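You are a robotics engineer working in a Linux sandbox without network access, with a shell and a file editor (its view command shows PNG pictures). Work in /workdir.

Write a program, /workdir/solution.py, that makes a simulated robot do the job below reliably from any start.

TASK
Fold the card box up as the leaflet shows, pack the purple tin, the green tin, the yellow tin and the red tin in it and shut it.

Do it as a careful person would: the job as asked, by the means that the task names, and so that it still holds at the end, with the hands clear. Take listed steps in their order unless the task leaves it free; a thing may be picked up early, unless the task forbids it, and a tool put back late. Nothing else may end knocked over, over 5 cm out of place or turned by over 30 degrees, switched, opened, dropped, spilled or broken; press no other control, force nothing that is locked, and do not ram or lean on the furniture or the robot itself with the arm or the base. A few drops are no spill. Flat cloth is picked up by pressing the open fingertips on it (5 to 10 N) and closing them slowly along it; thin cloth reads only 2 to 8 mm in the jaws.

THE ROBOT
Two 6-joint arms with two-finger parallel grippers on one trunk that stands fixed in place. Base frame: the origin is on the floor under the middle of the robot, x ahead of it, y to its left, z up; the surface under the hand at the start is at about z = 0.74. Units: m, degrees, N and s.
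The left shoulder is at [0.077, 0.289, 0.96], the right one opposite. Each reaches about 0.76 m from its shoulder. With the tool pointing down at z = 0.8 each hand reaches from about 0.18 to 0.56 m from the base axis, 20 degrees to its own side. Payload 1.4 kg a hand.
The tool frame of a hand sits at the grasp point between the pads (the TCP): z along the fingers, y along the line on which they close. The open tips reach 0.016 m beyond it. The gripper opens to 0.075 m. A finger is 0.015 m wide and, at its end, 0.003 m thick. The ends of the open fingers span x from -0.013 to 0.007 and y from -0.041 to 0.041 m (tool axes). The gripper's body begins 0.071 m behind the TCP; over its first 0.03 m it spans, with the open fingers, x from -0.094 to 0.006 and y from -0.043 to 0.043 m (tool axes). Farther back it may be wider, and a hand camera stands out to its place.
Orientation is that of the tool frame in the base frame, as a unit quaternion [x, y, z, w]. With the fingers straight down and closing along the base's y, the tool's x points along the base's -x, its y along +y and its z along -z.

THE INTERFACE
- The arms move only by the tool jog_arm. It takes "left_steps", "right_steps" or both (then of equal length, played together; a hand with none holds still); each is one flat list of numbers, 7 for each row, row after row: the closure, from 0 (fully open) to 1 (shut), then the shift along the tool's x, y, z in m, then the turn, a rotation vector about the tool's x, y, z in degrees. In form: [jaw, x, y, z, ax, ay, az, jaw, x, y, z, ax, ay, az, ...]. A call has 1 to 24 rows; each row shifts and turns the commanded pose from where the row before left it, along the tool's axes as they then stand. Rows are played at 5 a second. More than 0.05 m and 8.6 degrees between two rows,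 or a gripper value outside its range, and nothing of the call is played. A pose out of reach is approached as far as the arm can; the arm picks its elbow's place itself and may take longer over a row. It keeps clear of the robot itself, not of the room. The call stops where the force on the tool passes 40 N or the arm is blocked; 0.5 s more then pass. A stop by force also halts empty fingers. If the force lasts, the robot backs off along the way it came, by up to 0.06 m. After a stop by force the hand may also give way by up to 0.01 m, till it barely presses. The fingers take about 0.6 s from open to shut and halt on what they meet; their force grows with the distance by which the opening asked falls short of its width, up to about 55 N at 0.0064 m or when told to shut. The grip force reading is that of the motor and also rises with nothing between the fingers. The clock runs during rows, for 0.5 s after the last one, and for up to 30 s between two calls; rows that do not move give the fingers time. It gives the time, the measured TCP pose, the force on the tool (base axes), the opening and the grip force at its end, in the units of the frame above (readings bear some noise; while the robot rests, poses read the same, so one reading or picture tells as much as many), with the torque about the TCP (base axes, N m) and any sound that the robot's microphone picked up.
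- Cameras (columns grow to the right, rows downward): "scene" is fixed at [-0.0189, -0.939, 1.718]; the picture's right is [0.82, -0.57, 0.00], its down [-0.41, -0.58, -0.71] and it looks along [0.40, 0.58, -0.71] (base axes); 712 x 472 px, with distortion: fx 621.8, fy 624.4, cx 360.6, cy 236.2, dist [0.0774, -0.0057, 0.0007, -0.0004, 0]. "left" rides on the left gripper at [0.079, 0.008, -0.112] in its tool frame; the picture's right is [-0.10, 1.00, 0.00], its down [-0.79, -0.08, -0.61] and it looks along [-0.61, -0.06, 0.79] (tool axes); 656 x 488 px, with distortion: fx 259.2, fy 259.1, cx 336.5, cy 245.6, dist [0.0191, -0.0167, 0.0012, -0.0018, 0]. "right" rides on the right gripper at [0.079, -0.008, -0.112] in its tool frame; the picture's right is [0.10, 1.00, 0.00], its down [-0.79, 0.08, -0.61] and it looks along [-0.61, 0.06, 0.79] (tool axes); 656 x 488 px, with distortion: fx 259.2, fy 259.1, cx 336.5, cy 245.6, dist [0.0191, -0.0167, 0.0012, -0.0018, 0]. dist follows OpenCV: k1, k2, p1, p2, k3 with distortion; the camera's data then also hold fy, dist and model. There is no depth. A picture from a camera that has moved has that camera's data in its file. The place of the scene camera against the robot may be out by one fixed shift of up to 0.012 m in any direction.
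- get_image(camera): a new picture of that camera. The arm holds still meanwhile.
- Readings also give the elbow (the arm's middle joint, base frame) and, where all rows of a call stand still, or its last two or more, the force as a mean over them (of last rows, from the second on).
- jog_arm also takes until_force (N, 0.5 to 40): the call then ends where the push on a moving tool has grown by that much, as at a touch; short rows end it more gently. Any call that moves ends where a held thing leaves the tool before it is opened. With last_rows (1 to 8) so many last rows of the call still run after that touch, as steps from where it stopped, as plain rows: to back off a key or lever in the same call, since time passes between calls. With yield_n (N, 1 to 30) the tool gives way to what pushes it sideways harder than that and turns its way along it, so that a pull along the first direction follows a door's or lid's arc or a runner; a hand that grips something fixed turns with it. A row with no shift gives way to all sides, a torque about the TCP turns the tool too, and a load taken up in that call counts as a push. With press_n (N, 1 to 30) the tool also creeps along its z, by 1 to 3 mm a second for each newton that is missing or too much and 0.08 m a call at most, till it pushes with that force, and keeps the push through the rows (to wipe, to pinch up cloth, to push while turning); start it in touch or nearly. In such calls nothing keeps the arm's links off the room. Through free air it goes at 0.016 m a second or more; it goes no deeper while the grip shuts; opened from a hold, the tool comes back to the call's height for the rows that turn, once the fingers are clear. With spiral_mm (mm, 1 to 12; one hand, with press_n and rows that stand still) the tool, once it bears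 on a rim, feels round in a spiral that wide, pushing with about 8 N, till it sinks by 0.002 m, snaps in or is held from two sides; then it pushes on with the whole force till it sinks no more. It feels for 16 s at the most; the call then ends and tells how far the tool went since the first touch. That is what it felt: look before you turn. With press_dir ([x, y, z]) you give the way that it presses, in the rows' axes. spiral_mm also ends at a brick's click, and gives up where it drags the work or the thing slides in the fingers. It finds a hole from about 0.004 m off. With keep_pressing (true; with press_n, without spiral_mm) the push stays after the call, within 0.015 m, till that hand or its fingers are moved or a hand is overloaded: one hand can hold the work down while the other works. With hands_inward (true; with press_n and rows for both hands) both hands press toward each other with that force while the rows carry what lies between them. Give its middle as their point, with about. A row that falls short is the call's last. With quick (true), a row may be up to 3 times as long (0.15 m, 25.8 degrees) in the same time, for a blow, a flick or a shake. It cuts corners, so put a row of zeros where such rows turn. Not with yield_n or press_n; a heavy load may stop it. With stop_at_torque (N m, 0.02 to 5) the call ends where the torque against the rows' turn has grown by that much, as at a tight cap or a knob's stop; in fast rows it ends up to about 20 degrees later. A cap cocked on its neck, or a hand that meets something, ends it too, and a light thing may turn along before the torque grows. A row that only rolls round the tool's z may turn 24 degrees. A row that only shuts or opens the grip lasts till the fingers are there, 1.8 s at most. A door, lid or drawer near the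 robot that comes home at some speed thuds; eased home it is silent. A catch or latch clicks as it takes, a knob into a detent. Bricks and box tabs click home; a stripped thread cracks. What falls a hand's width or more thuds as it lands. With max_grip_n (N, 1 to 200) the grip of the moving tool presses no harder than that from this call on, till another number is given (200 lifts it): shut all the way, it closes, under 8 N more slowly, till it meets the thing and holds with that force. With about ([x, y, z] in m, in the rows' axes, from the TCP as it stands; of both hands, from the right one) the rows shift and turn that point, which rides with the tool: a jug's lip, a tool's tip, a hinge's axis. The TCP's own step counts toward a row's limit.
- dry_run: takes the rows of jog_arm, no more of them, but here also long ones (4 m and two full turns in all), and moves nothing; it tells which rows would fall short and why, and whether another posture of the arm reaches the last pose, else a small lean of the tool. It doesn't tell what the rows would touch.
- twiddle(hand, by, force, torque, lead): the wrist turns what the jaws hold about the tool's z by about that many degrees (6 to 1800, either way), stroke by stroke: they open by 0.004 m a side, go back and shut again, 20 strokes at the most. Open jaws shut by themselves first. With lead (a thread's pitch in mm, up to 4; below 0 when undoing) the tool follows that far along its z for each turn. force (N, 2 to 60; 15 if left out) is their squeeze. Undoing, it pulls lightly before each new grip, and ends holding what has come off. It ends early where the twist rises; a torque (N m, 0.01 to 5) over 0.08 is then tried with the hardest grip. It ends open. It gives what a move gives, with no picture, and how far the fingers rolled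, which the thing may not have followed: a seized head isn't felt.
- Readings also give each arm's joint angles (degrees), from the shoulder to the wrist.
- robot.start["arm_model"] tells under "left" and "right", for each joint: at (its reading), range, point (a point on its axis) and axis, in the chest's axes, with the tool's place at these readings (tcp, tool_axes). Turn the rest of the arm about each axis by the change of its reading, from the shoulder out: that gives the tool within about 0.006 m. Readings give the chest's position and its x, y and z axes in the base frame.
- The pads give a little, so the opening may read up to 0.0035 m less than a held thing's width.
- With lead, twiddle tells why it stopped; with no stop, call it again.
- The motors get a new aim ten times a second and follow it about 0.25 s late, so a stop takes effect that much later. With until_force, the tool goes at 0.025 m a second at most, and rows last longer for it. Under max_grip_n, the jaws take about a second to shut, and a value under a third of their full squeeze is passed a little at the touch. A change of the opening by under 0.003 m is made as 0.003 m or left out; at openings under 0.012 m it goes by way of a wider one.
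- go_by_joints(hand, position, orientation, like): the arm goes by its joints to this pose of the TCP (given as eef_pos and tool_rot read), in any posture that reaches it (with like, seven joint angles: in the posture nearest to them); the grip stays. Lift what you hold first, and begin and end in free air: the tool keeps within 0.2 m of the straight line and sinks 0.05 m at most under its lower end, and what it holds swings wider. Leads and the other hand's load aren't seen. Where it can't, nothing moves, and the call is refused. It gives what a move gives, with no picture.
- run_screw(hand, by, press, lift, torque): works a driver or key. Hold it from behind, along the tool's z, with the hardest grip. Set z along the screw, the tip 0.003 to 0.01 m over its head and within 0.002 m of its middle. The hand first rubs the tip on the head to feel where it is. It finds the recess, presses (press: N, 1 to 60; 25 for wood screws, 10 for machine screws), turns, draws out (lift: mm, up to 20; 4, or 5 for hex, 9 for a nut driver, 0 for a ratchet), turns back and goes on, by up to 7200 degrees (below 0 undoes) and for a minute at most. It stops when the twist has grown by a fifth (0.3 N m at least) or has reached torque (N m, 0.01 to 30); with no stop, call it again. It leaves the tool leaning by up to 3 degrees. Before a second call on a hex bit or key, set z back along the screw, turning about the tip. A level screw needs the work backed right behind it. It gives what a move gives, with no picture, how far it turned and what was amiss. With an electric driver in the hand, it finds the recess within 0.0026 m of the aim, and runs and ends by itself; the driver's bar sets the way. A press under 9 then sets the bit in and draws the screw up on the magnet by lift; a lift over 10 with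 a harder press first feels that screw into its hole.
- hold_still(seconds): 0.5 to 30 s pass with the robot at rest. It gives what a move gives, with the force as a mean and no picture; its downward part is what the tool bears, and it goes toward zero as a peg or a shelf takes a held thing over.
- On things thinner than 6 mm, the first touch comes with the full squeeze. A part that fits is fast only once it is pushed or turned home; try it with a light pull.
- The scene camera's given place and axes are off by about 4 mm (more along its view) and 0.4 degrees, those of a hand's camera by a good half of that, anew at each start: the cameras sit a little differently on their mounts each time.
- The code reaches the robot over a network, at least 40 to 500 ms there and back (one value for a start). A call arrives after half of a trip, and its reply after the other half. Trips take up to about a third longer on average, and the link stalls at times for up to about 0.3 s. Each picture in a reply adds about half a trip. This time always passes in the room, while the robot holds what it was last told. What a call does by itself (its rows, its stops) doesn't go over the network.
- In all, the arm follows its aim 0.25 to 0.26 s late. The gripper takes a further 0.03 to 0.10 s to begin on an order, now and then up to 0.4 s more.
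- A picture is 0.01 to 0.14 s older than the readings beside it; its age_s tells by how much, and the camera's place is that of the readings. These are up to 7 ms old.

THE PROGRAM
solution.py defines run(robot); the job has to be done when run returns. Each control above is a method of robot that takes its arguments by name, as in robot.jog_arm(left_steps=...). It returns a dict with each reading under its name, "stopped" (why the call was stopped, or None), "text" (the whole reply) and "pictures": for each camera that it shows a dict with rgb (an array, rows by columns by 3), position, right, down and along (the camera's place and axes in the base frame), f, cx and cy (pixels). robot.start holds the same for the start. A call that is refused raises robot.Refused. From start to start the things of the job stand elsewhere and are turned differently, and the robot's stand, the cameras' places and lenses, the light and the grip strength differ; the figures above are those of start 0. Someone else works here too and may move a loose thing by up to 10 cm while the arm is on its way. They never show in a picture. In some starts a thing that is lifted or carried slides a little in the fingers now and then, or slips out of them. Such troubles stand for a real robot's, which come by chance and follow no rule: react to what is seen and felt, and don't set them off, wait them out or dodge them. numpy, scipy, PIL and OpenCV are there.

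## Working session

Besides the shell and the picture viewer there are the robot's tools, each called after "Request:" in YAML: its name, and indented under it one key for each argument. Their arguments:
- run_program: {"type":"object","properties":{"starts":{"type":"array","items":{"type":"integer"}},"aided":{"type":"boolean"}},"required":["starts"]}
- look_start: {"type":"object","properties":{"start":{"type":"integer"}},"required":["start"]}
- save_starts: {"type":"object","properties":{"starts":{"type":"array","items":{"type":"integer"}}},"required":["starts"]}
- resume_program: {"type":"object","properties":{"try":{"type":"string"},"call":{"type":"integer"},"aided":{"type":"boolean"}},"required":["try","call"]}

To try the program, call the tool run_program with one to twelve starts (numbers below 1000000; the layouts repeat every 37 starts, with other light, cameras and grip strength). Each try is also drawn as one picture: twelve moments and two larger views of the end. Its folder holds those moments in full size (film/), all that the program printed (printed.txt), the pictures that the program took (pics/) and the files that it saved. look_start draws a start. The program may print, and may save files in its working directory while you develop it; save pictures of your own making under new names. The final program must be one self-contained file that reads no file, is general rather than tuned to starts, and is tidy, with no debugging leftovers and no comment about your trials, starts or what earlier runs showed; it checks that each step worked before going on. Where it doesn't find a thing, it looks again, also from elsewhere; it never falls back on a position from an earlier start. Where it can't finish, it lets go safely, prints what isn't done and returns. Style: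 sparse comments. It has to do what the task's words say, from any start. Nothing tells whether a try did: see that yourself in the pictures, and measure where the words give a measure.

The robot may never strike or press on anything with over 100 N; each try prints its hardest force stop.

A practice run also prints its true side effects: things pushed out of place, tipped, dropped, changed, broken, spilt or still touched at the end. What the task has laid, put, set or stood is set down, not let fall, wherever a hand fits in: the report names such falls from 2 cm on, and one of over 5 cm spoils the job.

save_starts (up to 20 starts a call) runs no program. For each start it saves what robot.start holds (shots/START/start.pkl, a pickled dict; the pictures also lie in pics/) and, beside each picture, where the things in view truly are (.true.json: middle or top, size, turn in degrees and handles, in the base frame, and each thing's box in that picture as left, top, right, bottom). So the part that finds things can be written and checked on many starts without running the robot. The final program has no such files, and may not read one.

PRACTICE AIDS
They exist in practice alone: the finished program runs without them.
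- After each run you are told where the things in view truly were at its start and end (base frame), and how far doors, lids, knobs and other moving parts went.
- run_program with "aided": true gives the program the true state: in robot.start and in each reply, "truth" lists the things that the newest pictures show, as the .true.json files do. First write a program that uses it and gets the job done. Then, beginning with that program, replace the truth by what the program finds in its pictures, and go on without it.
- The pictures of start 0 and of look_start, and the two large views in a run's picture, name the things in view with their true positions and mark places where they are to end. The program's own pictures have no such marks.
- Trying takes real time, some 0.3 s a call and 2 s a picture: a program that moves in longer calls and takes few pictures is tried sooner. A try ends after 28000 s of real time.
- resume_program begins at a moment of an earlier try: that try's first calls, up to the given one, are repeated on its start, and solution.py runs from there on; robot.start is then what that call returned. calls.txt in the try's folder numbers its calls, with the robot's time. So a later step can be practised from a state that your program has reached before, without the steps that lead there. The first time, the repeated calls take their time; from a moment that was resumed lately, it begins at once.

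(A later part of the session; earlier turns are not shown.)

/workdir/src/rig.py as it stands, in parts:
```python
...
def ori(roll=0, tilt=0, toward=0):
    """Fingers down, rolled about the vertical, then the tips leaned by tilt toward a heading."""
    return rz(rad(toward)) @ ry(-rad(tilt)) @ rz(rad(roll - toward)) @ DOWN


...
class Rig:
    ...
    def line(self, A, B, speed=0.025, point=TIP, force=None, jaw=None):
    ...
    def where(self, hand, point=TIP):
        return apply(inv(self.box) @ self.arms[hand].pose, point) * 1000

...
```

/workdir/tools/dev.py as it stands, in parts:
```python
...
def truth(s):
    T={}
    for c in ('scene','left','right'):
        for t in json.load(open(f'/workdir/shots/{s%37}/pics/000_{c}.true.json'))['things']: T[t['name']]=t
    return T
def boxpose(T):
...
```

View /workdir/tmp/m.png

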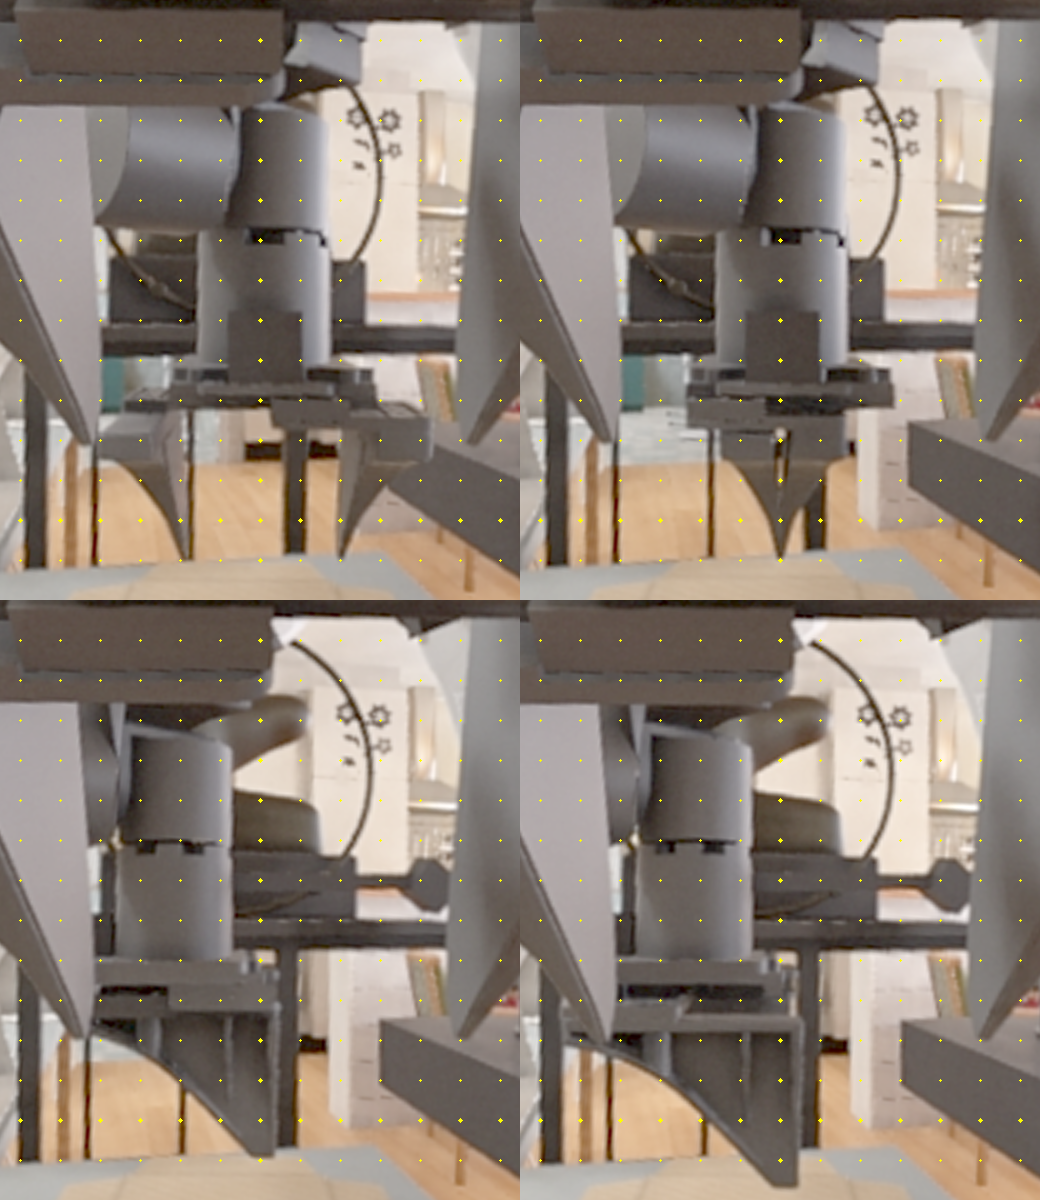

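```bash
cd /workdir
python3 - <<'EOF'
import pickle,json,numpy as np,sys
sys.path.insert(0,'tools')
from dev import *
s=pickle.load(open('shots/1/start.pkl','rb'))
print([k for k in s])
for h in ('left','right'):
    m=s['arm_model'][h]
    print(h, [(j.get('range')) for j in m['joints']] if 'joints' in m else m)
names=set()
for i in range(37):
    T=truth(i); names|=set(T)
    c,a=boxpose(T)
    L=[v for k,v in T.items() if 'leaf' in k]
    R=np.array([[np.cos(a),np.sin(a)],[-np.sin(a),np.cos(a)]])
    tins=[(R@(np.array(v['centre'])-c)[:2]*1000).round().astype(int).tolist() for k,v in T.items() if k.endswith('tin')]
    print(i,c[:2],round(np.degrees(a)),[(l.get('centre'),l['yaw']) for l in L],tins)
print(names)
EOF
```

```text
['stopped', 'text', 'time', 'left_eef_pos', 'left_tool_rot', 'left_wrist_force', 'left_moment', 'left_grip_width', 'left_gripper_force', 'left_joint angles', 'left_elbow', 'right_eef_pos', 'right_tool_rot', 'right_wrist_force', 'right_moment', 'right_grip_width', 'right_gripper_force', 'right_joint angles', 'right_elbow', 'chest position', 'chest axes', 'pictures', 'arm_model']
left {'at': [-0.93, 8.26, 0.0, 88.28, 82.95, 90.56, -1.58], 'range': [[-148.0, 173.0], [-88.0, 118.0], [0.0, 0.0], [2.0, 175.0], [-88.0, 88.0], [2.0, 178.0], [-118.0, 118.0]], 'point': [[0.06, 0.3, -0.0409], [0.08, 0.3003, 0.0], [0.08, 0.3003, 0.0], [0.1179, 0.3009, 0.2613], [0.3681, 0.305, 0.293], [0.4083, 0.3057, 0.2193], [0.3691, 0.3054, 0.1837]], 'axis': [[0.0, 0.0, -1.0], [-0.0162, 0.9999, 0.0], [0.0, 0.0, 0.0], [-0.0162, 0.9999, 0.0], [-0.0162, 0.9999, 0.0], [0.9998, 0.0162, 0.0088], [-0.0087, -0.0099, 0.9999]], 'slides': [False, False, False, False, False, False, False], 'tcp': [0.3262, 0.3072, 0.0523], 'tool_axes': [[-0.9999, 0.0114, -0.0085], [0.0113, 0.9999, 0.01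], [0.0087, 0.0099, -0.9999]]}
right {'at': [48.93, 26.87, 0.0, 72.68, 79.99, 89.58, 48.49], 'range': [[-148.0, 173.0], [-88.0, 118.0], [0.0, 0.0], [2.0, 175.0], [-88.0, 88.0], [2.0, 178.0], [-118.0, 118.0]], 'point': [[0.06, -0.3, -0.0409], [0.0731, -0.2849, 0.0], [0.0731, -0.2849, 0.0], [0.1515, -0.1949, 0.2355], [0.3168, -0.0053, 0.254], [0.3431, 0.0249, 0.1803], [0.3172, -0.0045, 0.1447]], 'axis': [[0.0, 0.0, 1.0], [-0.7539, 0.6569, 0.0], [0.0, 0.0, 0.0], [-0.7539, 0.6569, 0.0], [-0.7539, 0.6569, 0.0], [-0.6569, -0.7539, -0.0081], [-0.0002, 0.0109, -0.9999]], 'slides': [False, False, False, False, False, False, False], 'tcp': [0.2732, -0.0034, 0.0137], 'tool_axes': [[-1.0, -0.0077, 0.0001], [-0.0077, 0.9999, 0.0109], [-0.0002, 0.0109, -0.9999]]}
0 [ 0.478 -0.191] -8 [] [[-123, 244], [-24, 243], [63, 271], [162, 239]]
1 [ 0.372 -0.068] -10 [] [[-176, 286], [-85, 327], [-4, 315], [85, 316]]
2 [ 0.325 -0.047] 11 [] [[-54, 272], [44, 287], [138, 278], [219, 272]]
3 [ 0.369 -0.141] 4 [] [[-110, 329], [-14, 269], [71, 263], [156, 283]]
4 [0.363 0.025] -3 [] [[-95, 246], [107, 257], [-5, 234], [193, 269]]
5 [ 0.301 -0.16 ] -5 [] [[-110, 311], [-2, 317], [94, 325], [200, 252]]
6 [ 0.404 -0.185] -19 [] [[-185, 139], [-87, 229], [5, 225], [98, 218]]
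7 [0.437 0.001] -1 [] [[-113, 218], [-13, 240], [80, 249], [172, 264]]
8 [ 0.342 -0.068] -23 [] [[-222, 191], [-138, 232], [-33, 287], [34, 317]]
9 [ 0.436 -0.162] -1 [] [[-153, 273], [-56, 320], [26, 282], [119, 324]]
10 [ 0.465 -0.159] 18 [] [[33, 330], [102, 280], [201, 260], [291, 214]]
11 [ 0.396 -0.121] 11 [] [[-52, 315], [30, 321], [129, 314], [224, 267]]
12 [ 0.255 -0.097] -8 [([0.58, -0.073, 0.873], -93.0)] [[-82, 253], [-5, 289], [80, 316], [167, 328]]
13 [ 0.387 -0.195] -7 [] [[-109, 253], [14, 295], [130, 243], [138, 344]]
14 [ 0.42  -0.063] -4 [] [[-103, 279], [6, 240], [90, 253], [174, 289]]
15 [ 0.5   -0.054] -1 [] [[-158, 167], [-34, 263], [-192, 261], [96, 260]]
16 [ 0.389 -0.022] -12 [] [[-169, 248], [-59, 249], [27, 260], [116, 320]]
17 [ 0.355 -0.048] -21 [] [[-210, 274], [-105, 291], [-157, 179], [56, 335]]
18 [ 0.31  -0.141] -30 [] [[-167, 244], [-62, 275], [55, 261], [25, 372]]
19 [ 0.428 -0.162] -11 [] [[-135, 288], [-52, 316], [38, 319], [133, 336]]
20 [ 0.366 -0.117] 4 [] [[-103, 210], [84, 286], [-8, 254], [162, 239]]
21 [ 0.358 -0.096] -21 [] [[-157, 190], [-70, 298], [28, 287], [118, 290]]
22 [ 0.45  -0.247] -10 [] [[-166, 283], [19, 294], [-171, 193], [125, 279]]
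23 [ 0.419 -0.16 ] 1 [] [[-74, 270], [96, 316], [98, 229], [203, 260]]
24 [ 0.415 -0.23 ] -25 [] [[-188, 156], [-100, 238], [-8, 293], [81, 321]]
25 [ 0.421 -0.101] -3 [] [[-176, 242], [-60, 232], [50, 243], [138, 285]]
26 [ 0.433 -0.105] -10 [] [[-168, 261], [-42, 300], [54, 293], [129, 313]]
27 [ 0.42 -0.23] -9 [] [[-179, 271], [-88, 252], [11, 263], [102, 334]]
28 [ 0.336 -0.103] -2 [] [[-76, 235], [35, 315], [128, 284], [222, 318]]
29 [ 0.426 -0.138] -2 [] [[-183, 183], [-98, 244], [8, 232], [103, 271]]
30 [ 0.422 -0.243] 11 [] [[-85, 276], [16, 294], [86, 252], [204, 277]]
31 [ 0.394 -0.138] -12 [] [[-179, 288], [-82, 280], [-150, 173], [46, 317]]
32 [ 0.412 -0.102] -1 [] [[-116, 282], [-143, 183], [-8, 237], [86, 248]]
33 [ 0.469 -0.107] 10 [] [[-26, 286], [66, 293], [160, 263], [251, 268]]
34 [ 0.316 -0.121] 4 [] [[-63, 253], [41, 286], [128, 273], [219, 215]]
35 [ 0.425 -0.126] 0 [] [[-102, 215], [-13, 248], [89, 268], [200, 199]]
36 [ 0.275 -0.042] -1 [] [[-50, 275], [50, 276], [147, 269], [243, 350]]
{'card box left back ear', 'card box right front ear', 'card box lid', 'card box right lid wing', 'yellow tin', 'box leaflet', 'card box right side', 'card box back wall', 'card box', 'card box front wall', 'green tin', 'card box inside', 'card box left front ear', 'card box left side', 'purple tin', 'card box right back ear', 'card box inner wall', 'card box wall top', 'red tin'}
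```

```bash
cd /workdir; mkdir -p src/old; mv src/kin.py src/rig.py src/flat.py src/explib.py src/old/
cat > src/a_kin.py <<'EOF'
"""Folds the card box, packs the four tins and shuts the lid. Lengths are in mm, angles in degrees."""
from collections import namedtuple

import cv2
import numpy as np
from scipy.optimize import least_squares
from scipy.spatial.transform import Rotation

HANDS = ('left', 'right')
OTHER = {'left': 'right', 'right': 'left'}
SIDE = {'left': 1, 'right': -1}
TABLE = 740.0


class Trouble(Exception):
    pass


# Poses are 4 x 4 matrices; most of these functions also take stacks of them.

def sin(a):
    return np.sin(np.radians(a))


def cos(a):
    return np.cos(np.radians(a))


def atan(y, x):
    return np.degrees(np.arctan2(y, x))


def shift(x=0.0, y=0.0, z=0.0):
    p = np.stack(np.broadcast_arrays(x, y, z), -1)
    T = np.tile(np.eye(4), p.shape[:-1] + (1, 1))
    T[..., :3, 3] = p
    return T


def turn(i, j, angle):
    T = np.tile(np.eye(4), np.shape(angle) + (1, 1))
    T[..., i, i] = T[..., j, j] = cos(angle)
    T[..., j, i], T[..., i, j] = sin(angle), -sin(angle)
    return T


def rx(angle):
    return turn(1, 2, angle)


def ry(angle):
    return turn(2, 0, angle)


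def rz(angle):
    return turn(0, 1, angle)


inv, norm = np.linalg.inv, np.linalg.norm


def frame(R, p):
    T = shift(*p)
    T[:3, :3] = R
    return T


def twist(v):
    return frame(Rotation.from_rotvec(v[3:], degrees=True).as_matrix(), v[:3])


def untwist(T):
    return np.r_[T[:3, 3], Rotation.from_matrix(T[:3, :3]).as_rotvec(degrees=True)]


def apply(T, points):
    points = np.asarray(points, float)
    out = np.atleast_2d(points) @ np.swapaxes(T[..., :3, :3], -1, -2) + T[..., None, :3, 3]
    return out[..., 0, :] if points.ndim == 1 else out


def flatten(T):
    return shift(T[0, 3], T[1, 3], TABLE) @ rz(atan(T[1, 0], T[0, 0]))


def grid(*axes):
    """All combinations of the values, one column for each axis."""
    return [a.reshape(-1, 1) for a in np.meshgrid(*axes, indexing='ij')]


DOWN = ry(180)


def ori(roll=0, tilt=0, toward=0):
    """Fingers down, rolled about the vertical, then the tips leaned by tilt toward a heading."""
    return rz(toward) @ ry(-tilt) @ rz(roll - toward) @ DOWN


# The arms. Joint angles are in the right arm's sense for both.

UPPER, FORE, FORE_BEND, WRIST = 264.0, np.hypot(245, 60), atan(60, 245), 74.0
TOOL = ry(90) @ shift(43.9, 0, 166.3)
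LOWEST = np.array([-148, -88, 2, -88, -88, -118])
HIGHEST = np.array([148, 118, 175, 88, 88, 118])
STIFFNESS = np.array([5760.0, 6110, 4890, 244, 244, 192])
STICTION = np.array([0.08, 0.2, 0.1, 0.4, 0.42, 0.5])
FLEX = np.array([0.25, 0.38, 0.38, 0.18, 0.18, 0.05])
GAPE = 75.0
TIP = np.array([0, 0, 16.0])


def shoulder(hand):
    return shift(60, 300 * SIDE[hand], 960)


def chain(hand, q):
    """The frame of each joint, and the tool's."""
    q = np.moveaxis(q, -1, 0)
    frames = [shoulder(hand) @ rz(q[0])]
    for link in (shift(20) @ ry(q[1]), shift(z=UPPER) @ ry(q[2]), shift(-60, 0, 245) @ ry(q[3] - 90),
                 shift(WRIST) @ rz(-q[4]), rx(q[5]), TOOL):
        frames.append(frames[-1] @ link)
    return frames


def fk(hand, q):
    return chain(hand, q)[-1]


def ik(hand, T):
    """Joint angles for a tool pose, and how far the wrist is within full stretch."""
    hub = inv(shoulder(hand)) @ T @ inv(TOOL)
    x, y, z = np.moveaxis(hub[..., :3, 3], -1, 0)
    yaw = atan(y, x)
    M = rz(-yaw) @ hub
    pitch = (atan(-M[..., 2, 0], M[..., 0, 0]) + 90) % 360 - 90
    swing = -np.degrees(np.arcsin(np.clip(M[..., 1, 0], -1, 1)))
    M = rz(swing) @ ry(-pitch) @ M
    r, z = np.hypot(x, y) - 20 - WRIST * cos(pitch), z + WRIST * sin(pitch)
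    bend = np.degrees(np.arccos(np.clip((r * r + z * z - UPPER ** 2 - FORE ** 2) / (2 * UPPER * FORE), -1, 1)))
    lift, elbow = atan(r, z) - atan(FORE * sin(bend), UPPER + FORE * cos(bend)), bend + FORE_BEND
    q = np.stack([yaw, lift, elbow, pitch + 90 - lift - elbow, swing, atan(M[..., 2, 1], M[..., 1, 1])], -1)
    return q, UPPER + FORE - np.hypot(r, z)


def compliance(hand, q, point):
    """How far each joint yields for each newton along x, y and z at a point of the tool."""
    frames = chain(hand, q)
    place = (frames[-1] @ shift(*np.moveaxis(point, -1, 0)))[..., :3, 3]
    levers = [sign * np.cross(F[..., :3, axis], place - F[..., :3, 3])
              for F, axis, sign in zip(frames, (2, 1, 1, 1, 2, 0), (1, 1, 1, 1, -1, 1))]
    return np.stack(levers, -2) / STIFFNESS[:, None]


def tool_pose(reply, hand):
    return frame(Rotation.from_quat(reply[hand + '_tool_rot']).as_matrix(), np.multiply(reply[hand + '_eef_pos'], 1000))


def camera_pose(picture):
    u, _, v = np.linalg.svd(np.array([picture['right'], picture['down'], picture['along']], float).T)
    return frame(u @ v, np.multiply(picture['position'], 1000))


# A hand as balls: x, y, z, radius, and with which finger (-1, 0, 1) the ball moves.
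FINGER = [(14, 1.8, (5, -1, -6)), (8, 2.5, (4.5, -4, -12)), (0, 3.2, (4, -7, -18)), (-9, 4.5, (2.5, -12, -26)),
          (-20, 6, (1, -12, -24, -36)), (-33, 8.5, (-1.5, -18, -34, -50)), (-52, 12, (-5, -28, -51, -74))]
BALLS = np.array([(x, s * r, z, r, s) for z, r, xs in FINGER for x in xs for s in (-1, 1)]
                 + [(x, y, -72, 14, 0) for x in (-7, -44, -81) for y in (-30, 0, 30)]
                 + [(-44, 0, z, 31, 0) for z in (-105, -135, -166)] + [(79, 0, -125, 26, 0), (35, 0, -115, 18, 0)])
RADII = np.r_[BALLS[:, 3], [33] * 3, [38] * 7]
FROM_TIP = np.r_[norm(BALLS[:, [0, 2]] - TIP[[0, 2]], axis=1), [200] * 10]
ON_FINGER = np.r_[BALLS[:, 4] != 0, [False] * 10]


def balls(hand, q, width):
    frames = chain(hand, q)
    tool = frames[-1]
    spread = (np.asarray(width)[..., None] / 2 * BALLS[:, 4])[..., None] * tool[..., None, :3, 1]
    wrist = apply(frames[3], [(WRIST, 0, 50), (35, 0, 50), (0, 0, 0)])
    fore = apply(frames[2], [(-60, 0, z) for z in (200, 150, 100, 50)] + [(0, 0, 0)])
    upper = apply(frames[1], [(0, 0, 200), (0, 0, 130)])
    return np.concatenate([apply(tool, BALLS[:, :3]) + spread, wrist, fore, upper], -2)
EOF
cat > src/b_box.py <<'EOF'


# The blank lying flat: origin under the middle of the base, y toward the front wall, card from z = 0 to 3.

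Panel = namedtuple('Panel', 'parent hinge heading outline')
CARD, WALL, TIN_RADIUS, TIN_HEIGHT = 3.0, 86.5, 27.5, 20.0


def mirrored(half):
    return half + [(-x, y) for x, y in reversed(half)]


def blank():
    panels = {
        'base': Panel(None, (0, 0), 0, mirrored([(86.5, -86.5), (86.5, 86.5)])),
        'front': Panel('base', (0, 86.5), 90, mirrored([(88, 86.5), (88, 137.5)])),
        'top': Panel('front', (0, 137.5), 90, mirrored([(83, 137.5), (83, 144.4)])),
        'inner': Panel('top', (0, 144.4), 90, mirrored([(82, 144.4), (80.5, 194.5)])),
        'back': Panel('base', (0, -86.5), -90, mirrored([(88, -137.7), (88, -86.5)])),
        'lid': Panel('back', (0, -137.7), -90, mirrored([(81.7, -301), (81.7, -137.7)])),
        'tuck': Panel('lid', (0, -301), -90, mirrored([(65, -344.5), (76, -301)]))}
    ear = [(89.5, 83.2), (135.7, 83.2), (135.7, 124), (125.5, 143.4), (89.5, 143.4)]
    wing = [(81.7, -294.5), (124.3, -279.5), (124.3, -191), (120, -183), (113, -170), (104, -159), (93, -149), (81.7, -144)]
    for s, end in ((-1, 'near '), (1, 'far ')):
        heading = 90 - 90 * s
        for name, parent, hinge, out, outline in (
                ('side', 'base', (86.5, 0), heading, [(86.5, -83.5), (137.7, -83.5), (137.7, 83.5), (86.5, 83.5)]),
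                ('front ear', end + 'side', (112.6, 83.2), 90, ear),
                ('back ear', end + 'side', (112.6, -83.2), -90, [(x, -y) for x, y in reversed(ear)]),
                ('wing', 'lid', (81.7, -235), heading, wing)):
            panels[end + name] = Panel(parent, (s * hinge[0], hinge[1]), out, [(s * x, y) for x, y in outline[::s]])
    return panels


PANELS = blank()
CREASES = {name: shift(*p.hinge, CARD / 2) @ rz(p.heading) for name, p in PANELS.items()}
LENGTHS = {name: apply(inv(CREASES[name]), np.c_[p.outline, np.zeros(len(p.outline))])[:, 0].max() for name, p in PANELS.items()}
Solid = namedtuple('Solid', 'pose half rounding')


class Box:
    def __init__(self, pose, angles=None):
        self.pose = pose
        self.angles = {name: 0.0 for name in PANELS} | (angles or {})

    def but(self, angles):
        return Box(self.pose, self.angles | angles)

    def panel(self, name):
        """Takes a panel's points from the flat blank to where they are now."""
        if name is None:
            return self.pose
        return self.crease(name) @ ry(-np.asarray(self.angles[name])) @ inv(CREASES[name])

    def crease(self, name):
        """On the crease: x outward in the plane of the panel it hangs on, z to the side that it folds to."""
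        return self.panel(PANELS[name].parent) @ CREASES[name]

    def solids(self):
        out = {}
        for name, panel in PANELS.items():
            low, high = np.min(panel.outline, 0), np.max(panel.outline, 0)
            out[name] = Solid(self.panel(name) @ shift(*(low + high) / 2, CARD / 2), np.r_[high - low, CARD] / 2, 0)
        return out


def distance(solid, points):
    d = np.abs(apply(inv(solid.pose), points)) - solid.half
    across = np.hypot(np.maximum(d[..., 0], 0), np.maximum(d[..., 1], 0)) - solid.rounding
    return np.hypot(np.maximum(across, 0), np.maximum(d[..., 2], 0)) + np.minimum(np.maximum(across, d[..., 2]), 0)


def tin_solid(place):
    return Solid(shift(*place[:2], place[2] + TIN_HEIGHT / 2), np.array([0, 0, TIN_HEIGHT / 2]), TIN_RADIUS)


FIXTURES = {'table': Solid(shift(400, 0, TABLE - 100), np.array([2000, 2000, 100]), 0),
            'board': Solid(shift(0, 0, 870), np.array([150, 600, 45]), 0)}
EOF
cat > src/c_see.py <<'EOF'


HALF_OUTLINE = [(0, 194.5), (31, 194.5), (32, 197.3), (63, 197.3), (64, 194.5), (80.5, 194.5), (83, 139), (88, 139), None,
                (89.5, 143.4), (125.5, 143.4), (135.7, 124), (135.7, 83.8), (137.7, 83.8), (137.7, -83.8), (135.7, -83.8),
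                (135.7, -124), (125.5, -143.4), (89.5, -143.4), None, (83, -144.5), (93, -149), (104, -159), (113, -170),
                (120, -183), (124.3, -191), (124.3, -279.5), (83, -294), None, (76, -302), (65, -344.5), (0, -344.5)]

def samples(line, step=4.0):
    P, N = [], []
    for a, b in zip(line[:-1], line[1:]):
        if a is None or b is None: continue
        a, b = np.array(a, float), np.array(b, float); L = np.linalg.norm(b - a)
        n = int(L / step)
        for i in range(n):
            p = a + (b - a) * (i + 0.5) / n; t = (b - a) / L
            for m in (1, -1):
                P.append([m * p[0], p[1], 3.0]); N.append([-m * t[1], t[0], 0])
    return np.array(P), np.array(N)
RIM, RIM_N = samples(HALF_OUTLINE)

def project(p, X):
    z = np.maximum(X[..., 2], 1)
    x, y = X[..., 0] / z, X[..., 1] / z
    k1, k2, p1, p2, k3 = p['dist']
    r2 = np.minimum(x * x + y * y, 3.0)
    g = 1 + r2 * (k1 + r2 * (k2 + r2 * k3))
    u = x * g + 2 * p1 * x * y + p2 * (r2 + 2 * x * x)
    v = y * g + p1 * (r2 + 2 * y * y) + 2 * p2 * x * y
    return np.stack([p['f'] * u + p['cx'], p['fy'] * v + p['cy']], -1)

def sample(im, uv):
    uv = uv.astype(np.float32)
    s = uv.shape[:-1]
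    uv = uv.reshape(s[0], -1, 2)
    return cv2.remap(im, uv[..., 0], uv[..., 1], cv2.INTER_LINEAR, borderMode=cv2.BORDER_CONSTANT, borderValue=np.nan).reshape(s)

def fit_flat(p, V, mask=None, ranges=(30, 20, 12, 8, 5, 3, 3)):
    rgb = p['rgb'].astype(np.float32)
    sm = cv2.GaussianBlur(rgb, (0, 0), 0.8)
    F = np.log(sm[..., 0] + 8) - np.log(sm[..., 2] + 8)
    g = project(p, apply(V, np.array([[x, y, 3] for x in np.linspace(-80, 80, 9) for y in np.linspace(-280, 160, 20)])))
    lum = sm.sum(2)
    f = sample(F, g); l = sample(lum, g); ok = np.isfinite(f) & (l > 0.6 * np.nanpercentile(l, 80))
    card = np.median(f[ok])
    Cs = np.exp(-((F - card) / 0.22) ** 2).astype(np.float32)
    dark = cv2.dilate((lum < 0.42 * np.median(l[ok])).astype(np.uint8), np.ones((1, 1)))
    dark = cv2.dilate(cv2.morphologyEx(dark, cv2.MORPH_OPEN, np.ones((7, 7))), np.ones((7, 7)))
    if mask is not None: dark |= mask
    Cs[dark > 0] = np.nan
    rel = sm[..., 0] - sm[..., 2] * np.exp(card - 0.5)
    rel = (rel / np.median(sample(rel, g)[ok])).astype(np.float32); rel[dark > 0] = np.nan
    V0 = V.copy()
    for R in ranges:
        X = apply(V, RIM); uv = project(p, X)
        t = project(p, apply(V, RIM + np.cross(RIM_N, [0, 0, 1]))) - uv
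        n = np.c_[t[:, 1], -t[:, 0]]; n /= np.linalg.norm(n, axis=1)[:, None] + 1e-9
        n *= np.sign(((project(p, apply(V, RIM + RIM_N)) - uv) * n).sum(1))[:, None]
        w = 4 if R > 3 else 2
        s = np.arange(-R - w, R + w + .1, 0.5)
        prof = sample(Cs if R > 3 else rel, uv[:, None] + n[:, None] * s[None, :, None])
        k = 2 * w
        step = sum(prof[:, k - i:len(s) - k - i] - prof[:, k + i:len(s) - k + i] for i in range(1, k + 1)) / k
        step = np.nan_to_num(step, nan=-1)
        j = step.argmax(1); best = step.max(1); d = s[k:-k][j]
        good = (best > 0.35) & (X[:, 2] > 30) & (j > 0) & (j < step.shape[1] - 1)
        if good.sum() < 20: return None
        target = uv + n * d[:, None]
        for it in range(4):
            X = apply(V, RIM); uv = project(p, X)
            r = ((target - uv) * n).sum(1)
            J = np.stack([((project(p, apply(twist(e * 1e-2), X)) - uv) * n).sum(1) / 1e-2 for e in np.eye(6)], 1)
            W = good / (1 + (r / max(0.7, R / 5)) ** 2) ** 2
            e0 = untwist(V @ inv(V0))
            pr = np.array([1 / 15] * 3 + [1 / 4] * 3) ** 2 * max(1, R / 3) ** 2
            H = J.T @ (J * W[:, None]) + np.diag(pr)
            V = twist(np.linalg.solve(H, J.T @ (W * r) - pr * e0)) @ V
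    inl = good & (abs(r) < 1.5)
    return V, inl.sum(), np.sqrt(np.mean(r[inl] ** 2)), np.linalg.inv(H)
EOF
cat > src/d_rig.py <<'EOF'


# Spread of what is calibrated: joint offsets, the camera's mount, the arm's foot.
CAL_SPREAD = np.r_[[3.5] * 6, [1.5] * 3, [0.23] * 3, [4] * 3, [0.57] * 3]
Step = namedtuple('Step', 'pose width force point', defaults=(None, np.zeros(3), TIP))


class Arm:
    """One arm's readings, and the model that turns them into true poses."""

    def __init__(self, hand, reply):
        self.hand, self.cal = hand, np.zeros(18)
        self.sag, self.way = np.zeros(6), np.zeros(6)
        self.read(reply)
        self.resync()
        self.gape = GAPE
        self.mount = inv(self.command) @ camera_pose(reply['pictures'][hand])

    def read(self, reply):
        self.q = ik(self.hand, tool_pose(reply, self.hand))[0]
        self.force = -np.array(reply.get(self.hand + '_mean force', reply[self.hand + '_wrist_force']))
        self.width = reply[self.hand + '_grip_width'] * 1000
        self.squeeze = reply[self.hand + '_gripper_force']

    def resync(self):
        self.command, self.aim = fk(self.hand, self.q), self.q - self.sag

    def foot(self, cal):
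        return shoulder(self.hand) @ twist(cal[12:]) @ inv(shoulder(self.hand))

    def true(self, q, cal=None):
        cal = self.cal if cal is None else cal
        return self.foot(cal) @ fk(self.hand, q + cal[:6])

    def camera(self, q, cal=None):
        cal = self.cal if cal is None else cal
        return self.true(q, cal) @ self.mount @ twist(cal[6:12])

    def solve(self, T):
        q, slack = ik(self.hand, inv(self.foot(self.cal)) @ T)
        return q - self.cal[:6], slack

    def balls(self, q, width):
        return apply(self.foot(self.cal), balls(self.hand, q + self.cal[:6], width))

    @property
    def strain(self):
        return ik(self.hand, self.command)[0] - self.sag - self.q

    @property
    def links(self):
        """Joint angles with the flex that lies beyond the encoders."""
        return self.q - FLEX * (self.strain - np.clip(self.strain, -STICTION, STICTION))

    @property
    def pose(self):
        return self.true(self.links)

    @property
    def goal(self):
        return self.true(self.aim)

    def felt(self, point=TIP):
        """Force that the hand exerts at a point of the tool, from how far the joints lag."""
        weight = 1 / (STICTION + 0.1)
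        return np.linalg.lstsq(compliance(self.hand, self.q, point) * weight[:, None], self.strain * weight, rcond=None)[0]

    def loaded(self, q, force, point):
        """The joint command under which the arm stands at q and exerts the force."""
        return q + self.sag + (1 + FLEX) * (compliance(self.hand, q, point) @ np.asarray(force, float)[..., None])[..., 0]

    def rows(self, step):
        q = self.solve(step.pose)[0]
        self.way = np.clip(self.way + (q - self.aim) / (0.5 * STICTION), -1, 1)
        self.aim, self.gape = q, self.gape if step.width is None else float(np.clip(step.width, 0, GAPE))
        target = fk(self.hand, self.loaded(q, step.force, step.point) + 0.7 * self.way * STICTION)
        change = untwist(inv(self.command) @ target)
        rows = []
        for left in range(1 + int(max(norm(change[:3]) / 45, norm(change[3:]) / 8.4)), 0, -1):
            change = untwist(inv(self.command) @ target) / left
            self.command = self.command @ twist(change)
            rows.append([1 - self.gape / GAPE, *change[:3] / 1000, *change[3:]])
        return rows


def between(A, B, pace=25.0, point=TIP):
    """Poses that take a point of the tool along a straight line from A to B."""
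    change = untwist(inv(A @ shift(*point)) @ B @ shift(*point))
    count = 1 + int(max(norm(change[:3]) / pace, norm(change[3:]) / 7))
    return [A @ shift(*point) @ twist(change * (i + 1) / count) @ shift(*-point) for i in range(count)]


class Rig:
    """Both arms, what stands around them, and moves that keep clear of it."""

    def __init__(self, robot):
        self.robot = robot
        self.arms = {hand: Arm(hand, robot.start) for hand in HANDS}
        self.box, self.tins, self.fixtures = None, {}, dict(FIXTURES)
        self.views, self.heard = [], ''
        self.calls = 0

    def call(self, name, **args):
        self.calls += 1
        reply = getattr(self.robot, name)(**args)
        if 'left_eef_pos' in reply:
            for arm in self.arms.values():
                arm.read(reply)
        return reply

    def picture(self, camera):
        reply = self.call('get_image', camera=camera)
        self.note(reply)
        return reply['pictures'][camera]

    def play(self, hand, steps, **options):
        arm = self.arms[hand]
        rows = [row for step in steps for row in arm.rows(step)]
        for i in range(0, len(rows), 24):
            reply = self.call('jog_arm', **{hand + '_steps': np.ravel(rows[i:i + 24]).tolist()}, **options)
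            self.text = reply['text']
            if reply['stopped'] or 'out of reach' in reply['text']:
                print('STOP', hand, reply['stopped'] or [l for l in self.text.split('\n') if 'out of reach' in l][0])
                arm.resync()
                return False
        return True

    def move(self, hand, pose, width=None, force=np.zeros(3), point=TIP, pace=25.0, rest=1, **options):
        poses = between(self.arms[hand].goal, pose, pace, point)
        return self.play(hand, [Step(T, width, force, point) for T in poses + [pose] * rest], **options)

    def rate(self, hand, poses, width, force=None, point=TIP, box=None, touch=()):
        """For each row of poses: 1 or more if all are in easy reach and well clear, below 0 if not possible."""
        arm = self.arms[hand]
        q, slack = arm.solve(poses)
        pushed = q if force is None else arm.loaded(q, force, point)
        room = np.minimum(np.minimum(q, pushed) - LOWEST, HIGHEST - np.maximum(q, pushed)).min(-1)
        bend = np.minimum(q, pushed)[..., 2] - FORE_BEND
        score = np.minimum(np.minimum(room / 8, np.minimum(slack, bend - 12) / 10), 1.5).min(-1)
        live = score > 0
        if live.any():
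            width = np.broadcast_to(width, slack.shape)[live]
            score[live] = np.minimum(score[live], self.clearance(hand, q[live], width, box, touch).min(-1))
        return score

    def clearance(self, hand, q, width, box=None, touch=()):
        centres = self.arms[hand].balls(q, width)
        need = np.minimum(0.2 * FROM_TIP, 20)
        solids = self.fixtures | {name: tin_solid(place) for name, place in self.tins.items()} | (box or self.box).solids()
        score = np.full(q.shape[:-1], 1.5)
        for name, solid in solids.items():
            gap = distance(solid, centres) - RADII
            if name in touch:
                gap = np.where(ON_FINGER, np.inf, gap / need)
            elif name == 'table':
                gap = np.where(FROM_TIP > 15, gap / need, np.inf)
            else:
                gap = gap / (need + 4)
            score = np.minimum(score, gap.min(-1))
        other = self.arms[OTHER[hand]]
        coarse = RADII > 4
        mine, theirs = centres[..., coarse, :], other.balls(other.links, other.width)[coarse]
        for centre, radius in zip(theirs, RADII[coarse]):
            score = np.minimum(score, (norm(mine - centre, axis=-1) - RADII[coarse] - radius).min(-1) / 25)
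        self.last = None
        return score

    def choose(self, hand, poses, width, cost, what, **conditions):
        score = self.rate(hand, poses, width, **conditions)
        best = np.argmax(np.minimum(score, 1) + 0.2 * score - np.ravel(cost))
        print('  plan', what, hand, 'score %.2f of %.2f' % (score[best], score.max()))
        if score[best] < 0.1:
            raise Trouble(f'found no way for the {hand} hand to {what}')
        return best

    def go(self, hand, pose, width=None):
        """Goes through free air, by way of raised or withdrawn poses where the straight way is not clear."""
        arm = self.arms[hand]
        width = arm.gape if width is None else width
        rise, fall, aside, back = grid([0, 40, 90, 150], [0, 40, 90, 150], [0, 90 * SIDE[hand]], [0, -50, 50])
        vias = [shift(back * (h > 0), aside * (h > 0), h) @ T for T, h in ((arm.goal, rise), (pose, fall))]
        knots = [np.broadcast_to(q, (len(rise), 1, 6)) for q in
                 (arm.aim, arm.solve(vias[0])[0], arm.solve(vias[1])[0], arm.solve(pose)[0])]
        legs = [a + (b - a) * np.linspace(0, 1, n + 1)[1:, None] for a, b, n in zip(knots, knots[1:], (4, 10, 4))]
        path = np.clip(np.concatenate(legs, 1), LOWEST + 9, HIGHEST - 9)[:, :-1]
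        cost = (rise + fall + abs(aside) + abs(back)) / 1500
        best = self.choose(hand, arm.true(path), max(width, arm.width), cost, 'move')
        knots = np.vstack([arm.aim, path[best, [3, 13]], knots[3][0]])
        poses = []
        for a, b in zip(knots, knots[1:]):
            count = len(between(arm.true(a), arm.true(b), 35)) if norm(b - a) > 0.5 else 0
            poses += [arm.true(a + (b - a) * (i + 1) / count) for i in range(count)]
        if not self.play(hand, [Step(T, width) for T in poses + [pose] * 2]):
            raise Trouble(f'the {hand} arm was stopped on its way')
        arm.sag += 0.5 * np.clip(arm.aim - arm.q, -2, 2)

    def survey(self, hand):
        arm, pic = self.arms[hand], self.picture(hand)
        fit = fit_flat(pic, inv(arm.camera(arm.q)) @ self.box.pose)
        if fit and fit[1] > 60:
            self.views.append((hand, arm.q.copy(), fit[0], fit[3]))
            self.adjust()
        return fit

    def adjust(self):
        weights = [np.linalg.cholesky(inv(v[3] + np.diag([1.0] * 3 + [0.17 ** 2] * 3))).T for v in self.views]

        def residual(z):
            cal = dict(zip(HANDS, z[:36].reshape(2, 18)))
            out = [z[:36] / np.tile(CAL_SPREAD, 2)]
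            for (hand, q, V, _), W in zip(self.views, weights):
                out.append(W @ untwist(inv(self.arms[hand].camera(q, cal[hand])) @ shift(z[36], z[37], TABLE) @ rz(z[38]) @ inv(V)))
            return np.concatenate(out)

        B = self.box.pose
        guess = np.concatenate([self.arms[h].cal for h in HANDS] + [[B[0, 3], B[1, 3], atan(B[1, 0], B[0, 0])]])
        z = least_squares(residual, guess, loss='soft_l1', f_scale=2.0, x_scale=np.r_[CAL_SPREAD, CAL_SPREAD, 5, 5, 1], max_nfev=8).x
        for hand, cal in zip(HANDS, z[:36].reshape(2, 18)):
            self.arms[hand].cal = cal
        self.box.pose = shift(z[36], z[37], TABLE) @ rz(z[38])
EOF
cat > src/x_exp.py <<'EOF'


import pickle, os, time
NAMES = {'card box ' + k: v for k, v in {'front wall': 'front', 'wall top': 'top', 'inner wall': 'inner', 'back wall': 'back', 'lid': 'lid', 'tuck flap': 'tuck'}.items()}
for _a, _b in (('right', 'near'), ('left', 'far')):
    for _c, _d in (('side', 'side'), ('front ear', 'front ear'), ('back ear', 'back ear'), ('lid wing', 'wing')):
        NAMES[f'card box {_a} {_c}'] = f'{_b} {_d}'
def _note(g, reply):
    g.truth = reply.get('truth') or []
    if not hasattr(g, 'ta'): g.ta = {}; g.tbox = None; g.ttins = {}
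    g.fresh = set()
    for t in g.truth:
        n = t['name']
        if 'now' in t:
            k = NAMES.get(n, 'tuck' if 'flap' in n else n); g.ta[k] = t['now']; g.fresh.add(k)
        elif n.endswith(' tin'): g.ttins[n] = np.array(t['centre']) * 1000 - [0, 0, 10]
        elif n == 'card box':
            c = np.array(t['centre']) * 1000; yaw = t['yaw'] - 180; num = den = 0
            for u in g.truth:
                k = NAMES.get(u['name'])
                if k in PANELS and PANELS[k].parent == 'base':
                    m = PANELS[k].hinge; d = np.array(u['pivot'][:2]) * 1000 - c[:2]
                    num += m[0] * d[1] - m[1] * d[0]; den += m[0] * d[0] + m[1] * d[1]
            if den > 10000 and t['tilt'] < 3: yaw = (atan(num, den) + ((yaw + 180) % 360 - 180)) / 2
            g.tbox = shift(c[0], c[1], TABLE) @ rz(yaw); g.ttilt = t['tilt']; g.tz = c[2]
Rig.note = _note
def state(g):
    D = inv(g.box.pose) @ g.gauge @ g.tbox
    return 'box d(%.0f %.0f %.1f) t%s ' % (D[0, 3], D[1, 3], atan(D[1, 0], D[0, 0]), g.ttilt) + ' '.join(
        '%s%s%.0f' % (''.join(w[0] for w in k.split()) if ' ' in k else k, '=' if k in g.fresh else '~', v) for k, v in g.ta.items() if abs(v) > 0.7)
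def cheat(g, cam='scene'):
    g.picture(cam); s = state(g)
    g.box = Box(flatten(g.gauge @ g.tbox), {k: v for k, v in g.ta.items() if k in PANELS})
    g.tins = {k: apply(g.gauge, v) for k, v in g.ttins.items()}
    return s
def checkpoint(g, name):
    d = {k: v for k, v in g.__dict__.items() if k != 'robot'}
    d.update(arms={h: a.__dict__ for h, a in g.arms.items()}, box=g.box.__dict__, fixtures={k: tuple(v) for k, v in g.fixtures.items()})
    pickle.dump(d, open(name + '.pkl', 'wb')); print('checkpoint', name, 'call', g.calls)
def restore(robot, path, cls=None):
    d = pickle.load(open('/workdir/runs/' + path, 'rb')); cls = cls or Rig
    g = cls.__new__(cls); g.__dict__.update(d); g.robot = robot
    for h in HANDS:
        a = Arm.__new__(Arm); a.__dict__.update(d['arms'][h]); g.arms[h] = a
    g.box = Box(**d['box']); g.fixtures = {k: Solid(*v) for k, v in d['fixtures'].items()}
    return g
def leaflet(x, y, yaw=-3):
    return Solid(shift(x, y, TABLE) @ rz(yaw) @ ry(20) @ shift(40, 0, 140), np.array([40, 210, 141]), 0)
def park(g, h):
    g.go(h, shift(280, 330 * SIDE[h], 960) @ DOWN)
def begin(robot, cls=None):
    g = (cls or Rig)(robot); g.note(robot.start); g.gauge = np.eye(4); cheat(g)
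    g.fixtures['leaflet'] = leaflet(g.box.pose[0, 3] + 175, g.box.pose[1, 3])
    for h in ('right', 'left'):
        park(g, OTHER[h]); s = -SIDE[h]
        for p, R in (([0, -20 * s, 170], ori(0, 10, 30 * s)), ([0, -20 * s, 120], ori(70 * s, 25, 70 * s)), ([-20, -30 * s, 60], ori(100 * s, 10, 0)),
                     ([0, -10 * s, 70], ori(40 * s, 35, 90 * s)), ([20, -40 * s, 140], ori(-10 * s, 25, 0)), ([10, -60 * s, 60], ori(-50 * s, 15, 60 * s))):
            g.go(h, g.box.pose @ shift(*p) @ R @ shift(*-TIP)); f = g.survey(h)
    g.gauge = g.box.pose @ inv(g.tbox)
    print('gauge', untwist(inv(g.tbox) @ g.box.pose).round(1), [a.cal[:6].round(1) for a in g.arms.values()], [a.sag.round(2) for a in g.arms.values()])
    return g
EOF
cat > tools/mk.sh <<'EOF'
#!/bin/bash
cd /workdir; cat src/[a-w]_*.py src/x_exp.py "$@" > solution.py; python3 -m py_compile solution.py
EOF
cat > tmp/e10.py <<'EOF'
def run(robot):
    t=time.time(); g=begin(robot); park(g,'left'); print(cheat(g), time.time()-t, time.process_time()); checkpoint(g,'cal')
EOF
tools/mk.sh tmp/e10.py; python3 - <<'EOF'
import sys; sys.path.insert(0,'/workdir')
from solution import *
s=pickle.load(open('shots/1/start.pkl','rb'))
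class R: start=s
g=Rig(R); g.note(s); g.gauge=np.eye(4); g.box=Box(g.tbox)
for h in HANDS:
    a=g.arms[h]; print(a.q.round(2), s[h+'_joint angles'], untwist(inv(fk(h,a.q))@tool_pose(s,h)).round(3))
t=time.time()
g.play=lambda *a,**k: True
g.go('right',g.box.pose@shift(0,0,60)@ori(90,20,90)); print(time.time()-t)
print(LENGTHS)
EOF
```

```text
[ 0.93  8.28 88.31 82.94 -0.56  1.62] [-0.9, 8.3, 0.0, 88.3, 83.0, 90.6, -1.6] [-0.  0.  0. -0. -0.  0.]
[48.95 26.89 72.65 80.02 -0.38 48.5 ] [48.9, 26.9, 0.0, 72.7, 80.0, 89.6, 48.5] [-0.  0.  0. -0. -0.  0.]Traceback (most recent call last):
  File "<stdin>", line 10, in <module>
ValueError: matmul: Input operand 0 does not have enough dimensions (has 0, gufunc core with signature (n?,k),(k,m?)->(n?,m?) requires 1)
```

```bash
cd /workdir; python3 - <<'EOF'
import sys; sys.path.insert(0,'/workdir')
from solution import *
s=pickle.load(open('shots/1/start.pkl','rb'))
class R: start=s
g=Rig(R); g.box=Box(shift(372,-68,TABLE)@rz(-10))
t=time.time()
g.play=lambda *a,**k: True
g.go('right',g.box.pose@shift(0,0,60)@ori(90,20,90)); print(time.time()-t)
print(LENGTHS)
EOF
```

```text
  plan move right score 1.12 of 1.12
0.21279048919677734
{'base': np.float64(86.5), 'front': np.float64(51.0), 'top': np.float64(6.900000000000006), 'inner': np.float64(50.099999999999994), 'back': np.float64(51.19999999999999), 'lid': np.float64(163.3), 'tuck': np.float64(43.5), 'near side': np.float64(51.19999999999999), 'near front ear': np.float64(60.2), 'near back ear': np.float64(60.2), 'near wing': np.float64(42.599999999999994), 'far side': np.float64(51.19999999999999), 'far front ear': np.float64(60.2), 'far back ear': np.float64(60.2), 'far wing': np.float64(42.599999999999994)}
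```

Request:
run_program:
  starts: [1]
  aided: true

```text
start 1: the program crashed; ended at 0 s after 1 calls; force stops 0; side effects: none; picture: runs/026_start1/film.png
truly, at the start (base frame, m): card box middle [0.372, -0.068, 0.741], turned 170.0 degrees; purple tin middle [0.247, 0.244, 0.75], turned 68.0 degrees; card box inside top [0.372, -0.07, 0.743], turned 170.0 degrees; green tin middle [0.344, 0.269, 0.75], turned -8.0 degrees; yellow tin middle [0.422, 0.243, 0.75], turned -84.0 degrees; red tin middle [0.509, 0.229, 0.75], turned -97.0 degrees; card box right side middle [0.262, -0.049, 0.741], turned to 0.0 degrees (shut 90.0, open 0.0); card box right front ear middle [0.281, 0.061, 0.741], turned to -0.0 degrees (shut 90.0, open 0.0); card box front wall middle [0.392, 0.042, 0.741], turned to -0.0 degrees (shut 90.0, open 0.0); card box wall top middle [0.396, 0.071, 0.741], turned to -0.0 degrees (shut 90.0, open 0.0); card box right back ear middle [0.243, -0.16, 0.741], turned to 0.0 degrees (shut 90.0, open 0.0); card box inner wall middle [0.401, 0.099, 0.741], turned to -0.0 degrees (shut 90.0, open 0.0); card box back wall middle [0.353, -0.179, 0.741], turned to -0.0 degrees (shut 90.0, open 0.0); card box left side middle [0.483, -0.087, 0.741], turned to 0.0 degrees (shut 90.0, open 0.0); card box left front ear middle [0.502, 0.023, 0.741], turned to -0.0 degrees (shut 90.0, open 0.0); card box right lid wing middle [0.234, -0.27, 0.741], turned to 0.0 degrees (shut 90.0, open 0.0)
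truly, at the end (base frame, m): card box middle [0.372, -0.068, 0.741], turned 170.0 degrees; purple tin middle [0.247, 0.244, 0.75], turned 68.0 degrees; card box inside top [0.372, -0.07, 0.743], turned 170.0 degrees; green tin middle [0.344, 0.269, 0.75], turned -8.0 degrees; yellow tin middle [0.422, 0.243, 0.75], turned -84.0 degrees; red tin middle [0.509, 0.229, 0.75], turned -97.0 degrees; card box right side middle [0.262, -0.049, 0.741], turned to 0.0 degrees (shut 90.0, open 0.0); card box right front ear middle [0.281, 0.061, 0.741], turned to -0.0 degrees (shut 90.0, open 0.0); card box front wall middle [0.392, 0.042, 0.741], turned to -0.0 degrees (shut 90.0, open 0.0); card box wall top middle [0.396, 0.071, 0.741], turned to -0.0 degrees (shut 90.0, open 0.0); card box right back ear middle [0.243, -0.16, 0.741], turned to 0.0 degrees (shut 90.0, open 0.0); card box inner wall middle [0.401, 0.099, 0.741], turned to -0.0 degrees (shut 90.0, open 0.0); card box back wall middle [0.353, -0.179, 0.741], turned to -0.0 degrees (shut 90.0, open 0.0); card box left side middle [0.483, -0.087, 0.741], turned to 0.0 degrees (shut 90.0, open 0.0); card box left front ear middle [0.502, 0.023, 0.741], turned to -0.0 degrees (shut 90.0, open 0.0); card box right lid wing middle [0.234, -0.27, 0.741], turned to 0.0 degrees (shut 90.0, open 0.0)
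truly, parts that move: card box right side turns from 90 (shut) to 0 (open) degrees: 0 at the start, 0 to 0 on the way, 0 at the end; card box right front ear turns from 90 (shut) to 0 (open) degrees: -0 at the start, -0 to -0 on the way, -0 at the end; card box front wall turns from 90 (shut) to 0 (open) degrees: -0 at the start, -0 to -0 on the way, -0 at the end; card box wall top turns from 90 (shut) to 0 (open) degrees: -0 at the start, -0 to -0 on the way, -0 at the end; card box right back ear turns from 90 (shut) to 0 (open) degrees: 0 at the start, 0 to 0 on the way, 0 at the end; card box inner wall turns from 90 (shut) to 0 (open) degrees: -0 at the start, -0 to -0 on the way, -0 at the end; card box back wall turns from 90 (shut) to 0 (open) degrees: -0 at the start, -0 to -0 on the way, -0 at the end; card box left side turns from 90 (shut) to 0 (open) degrees: 0 at the start, 0 to 0 on the way, 0 at the end
Traceback (most recent call last):
  File "solution.py", line 621, in run
    t=time.time(); g=begin(robot); park(g,'left'); print(cheat(g), time.time()-t, time.process_time()); checkpoint(g,'cal')
                     ~~~~~^^^^^^^
  File "solution.py", line 610, in begin
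    g = (cls or Rig)(robot); g.note(robot.start); g.gauge = np.eye(4); cheat(g)
                                                                       ~~~~~^^^
  File "solution.py", line 590, in cheat
    g.picture(cam); s = state(g)
                        ~~~~~^^^
  File "solution.py", line 586, in state
    D = inv(g.box.pose) @ g.gauge @ g.tbox
            ^^^^^^^^^^
AttributeError: 'NoneType' object has no attribute 'pose'
```

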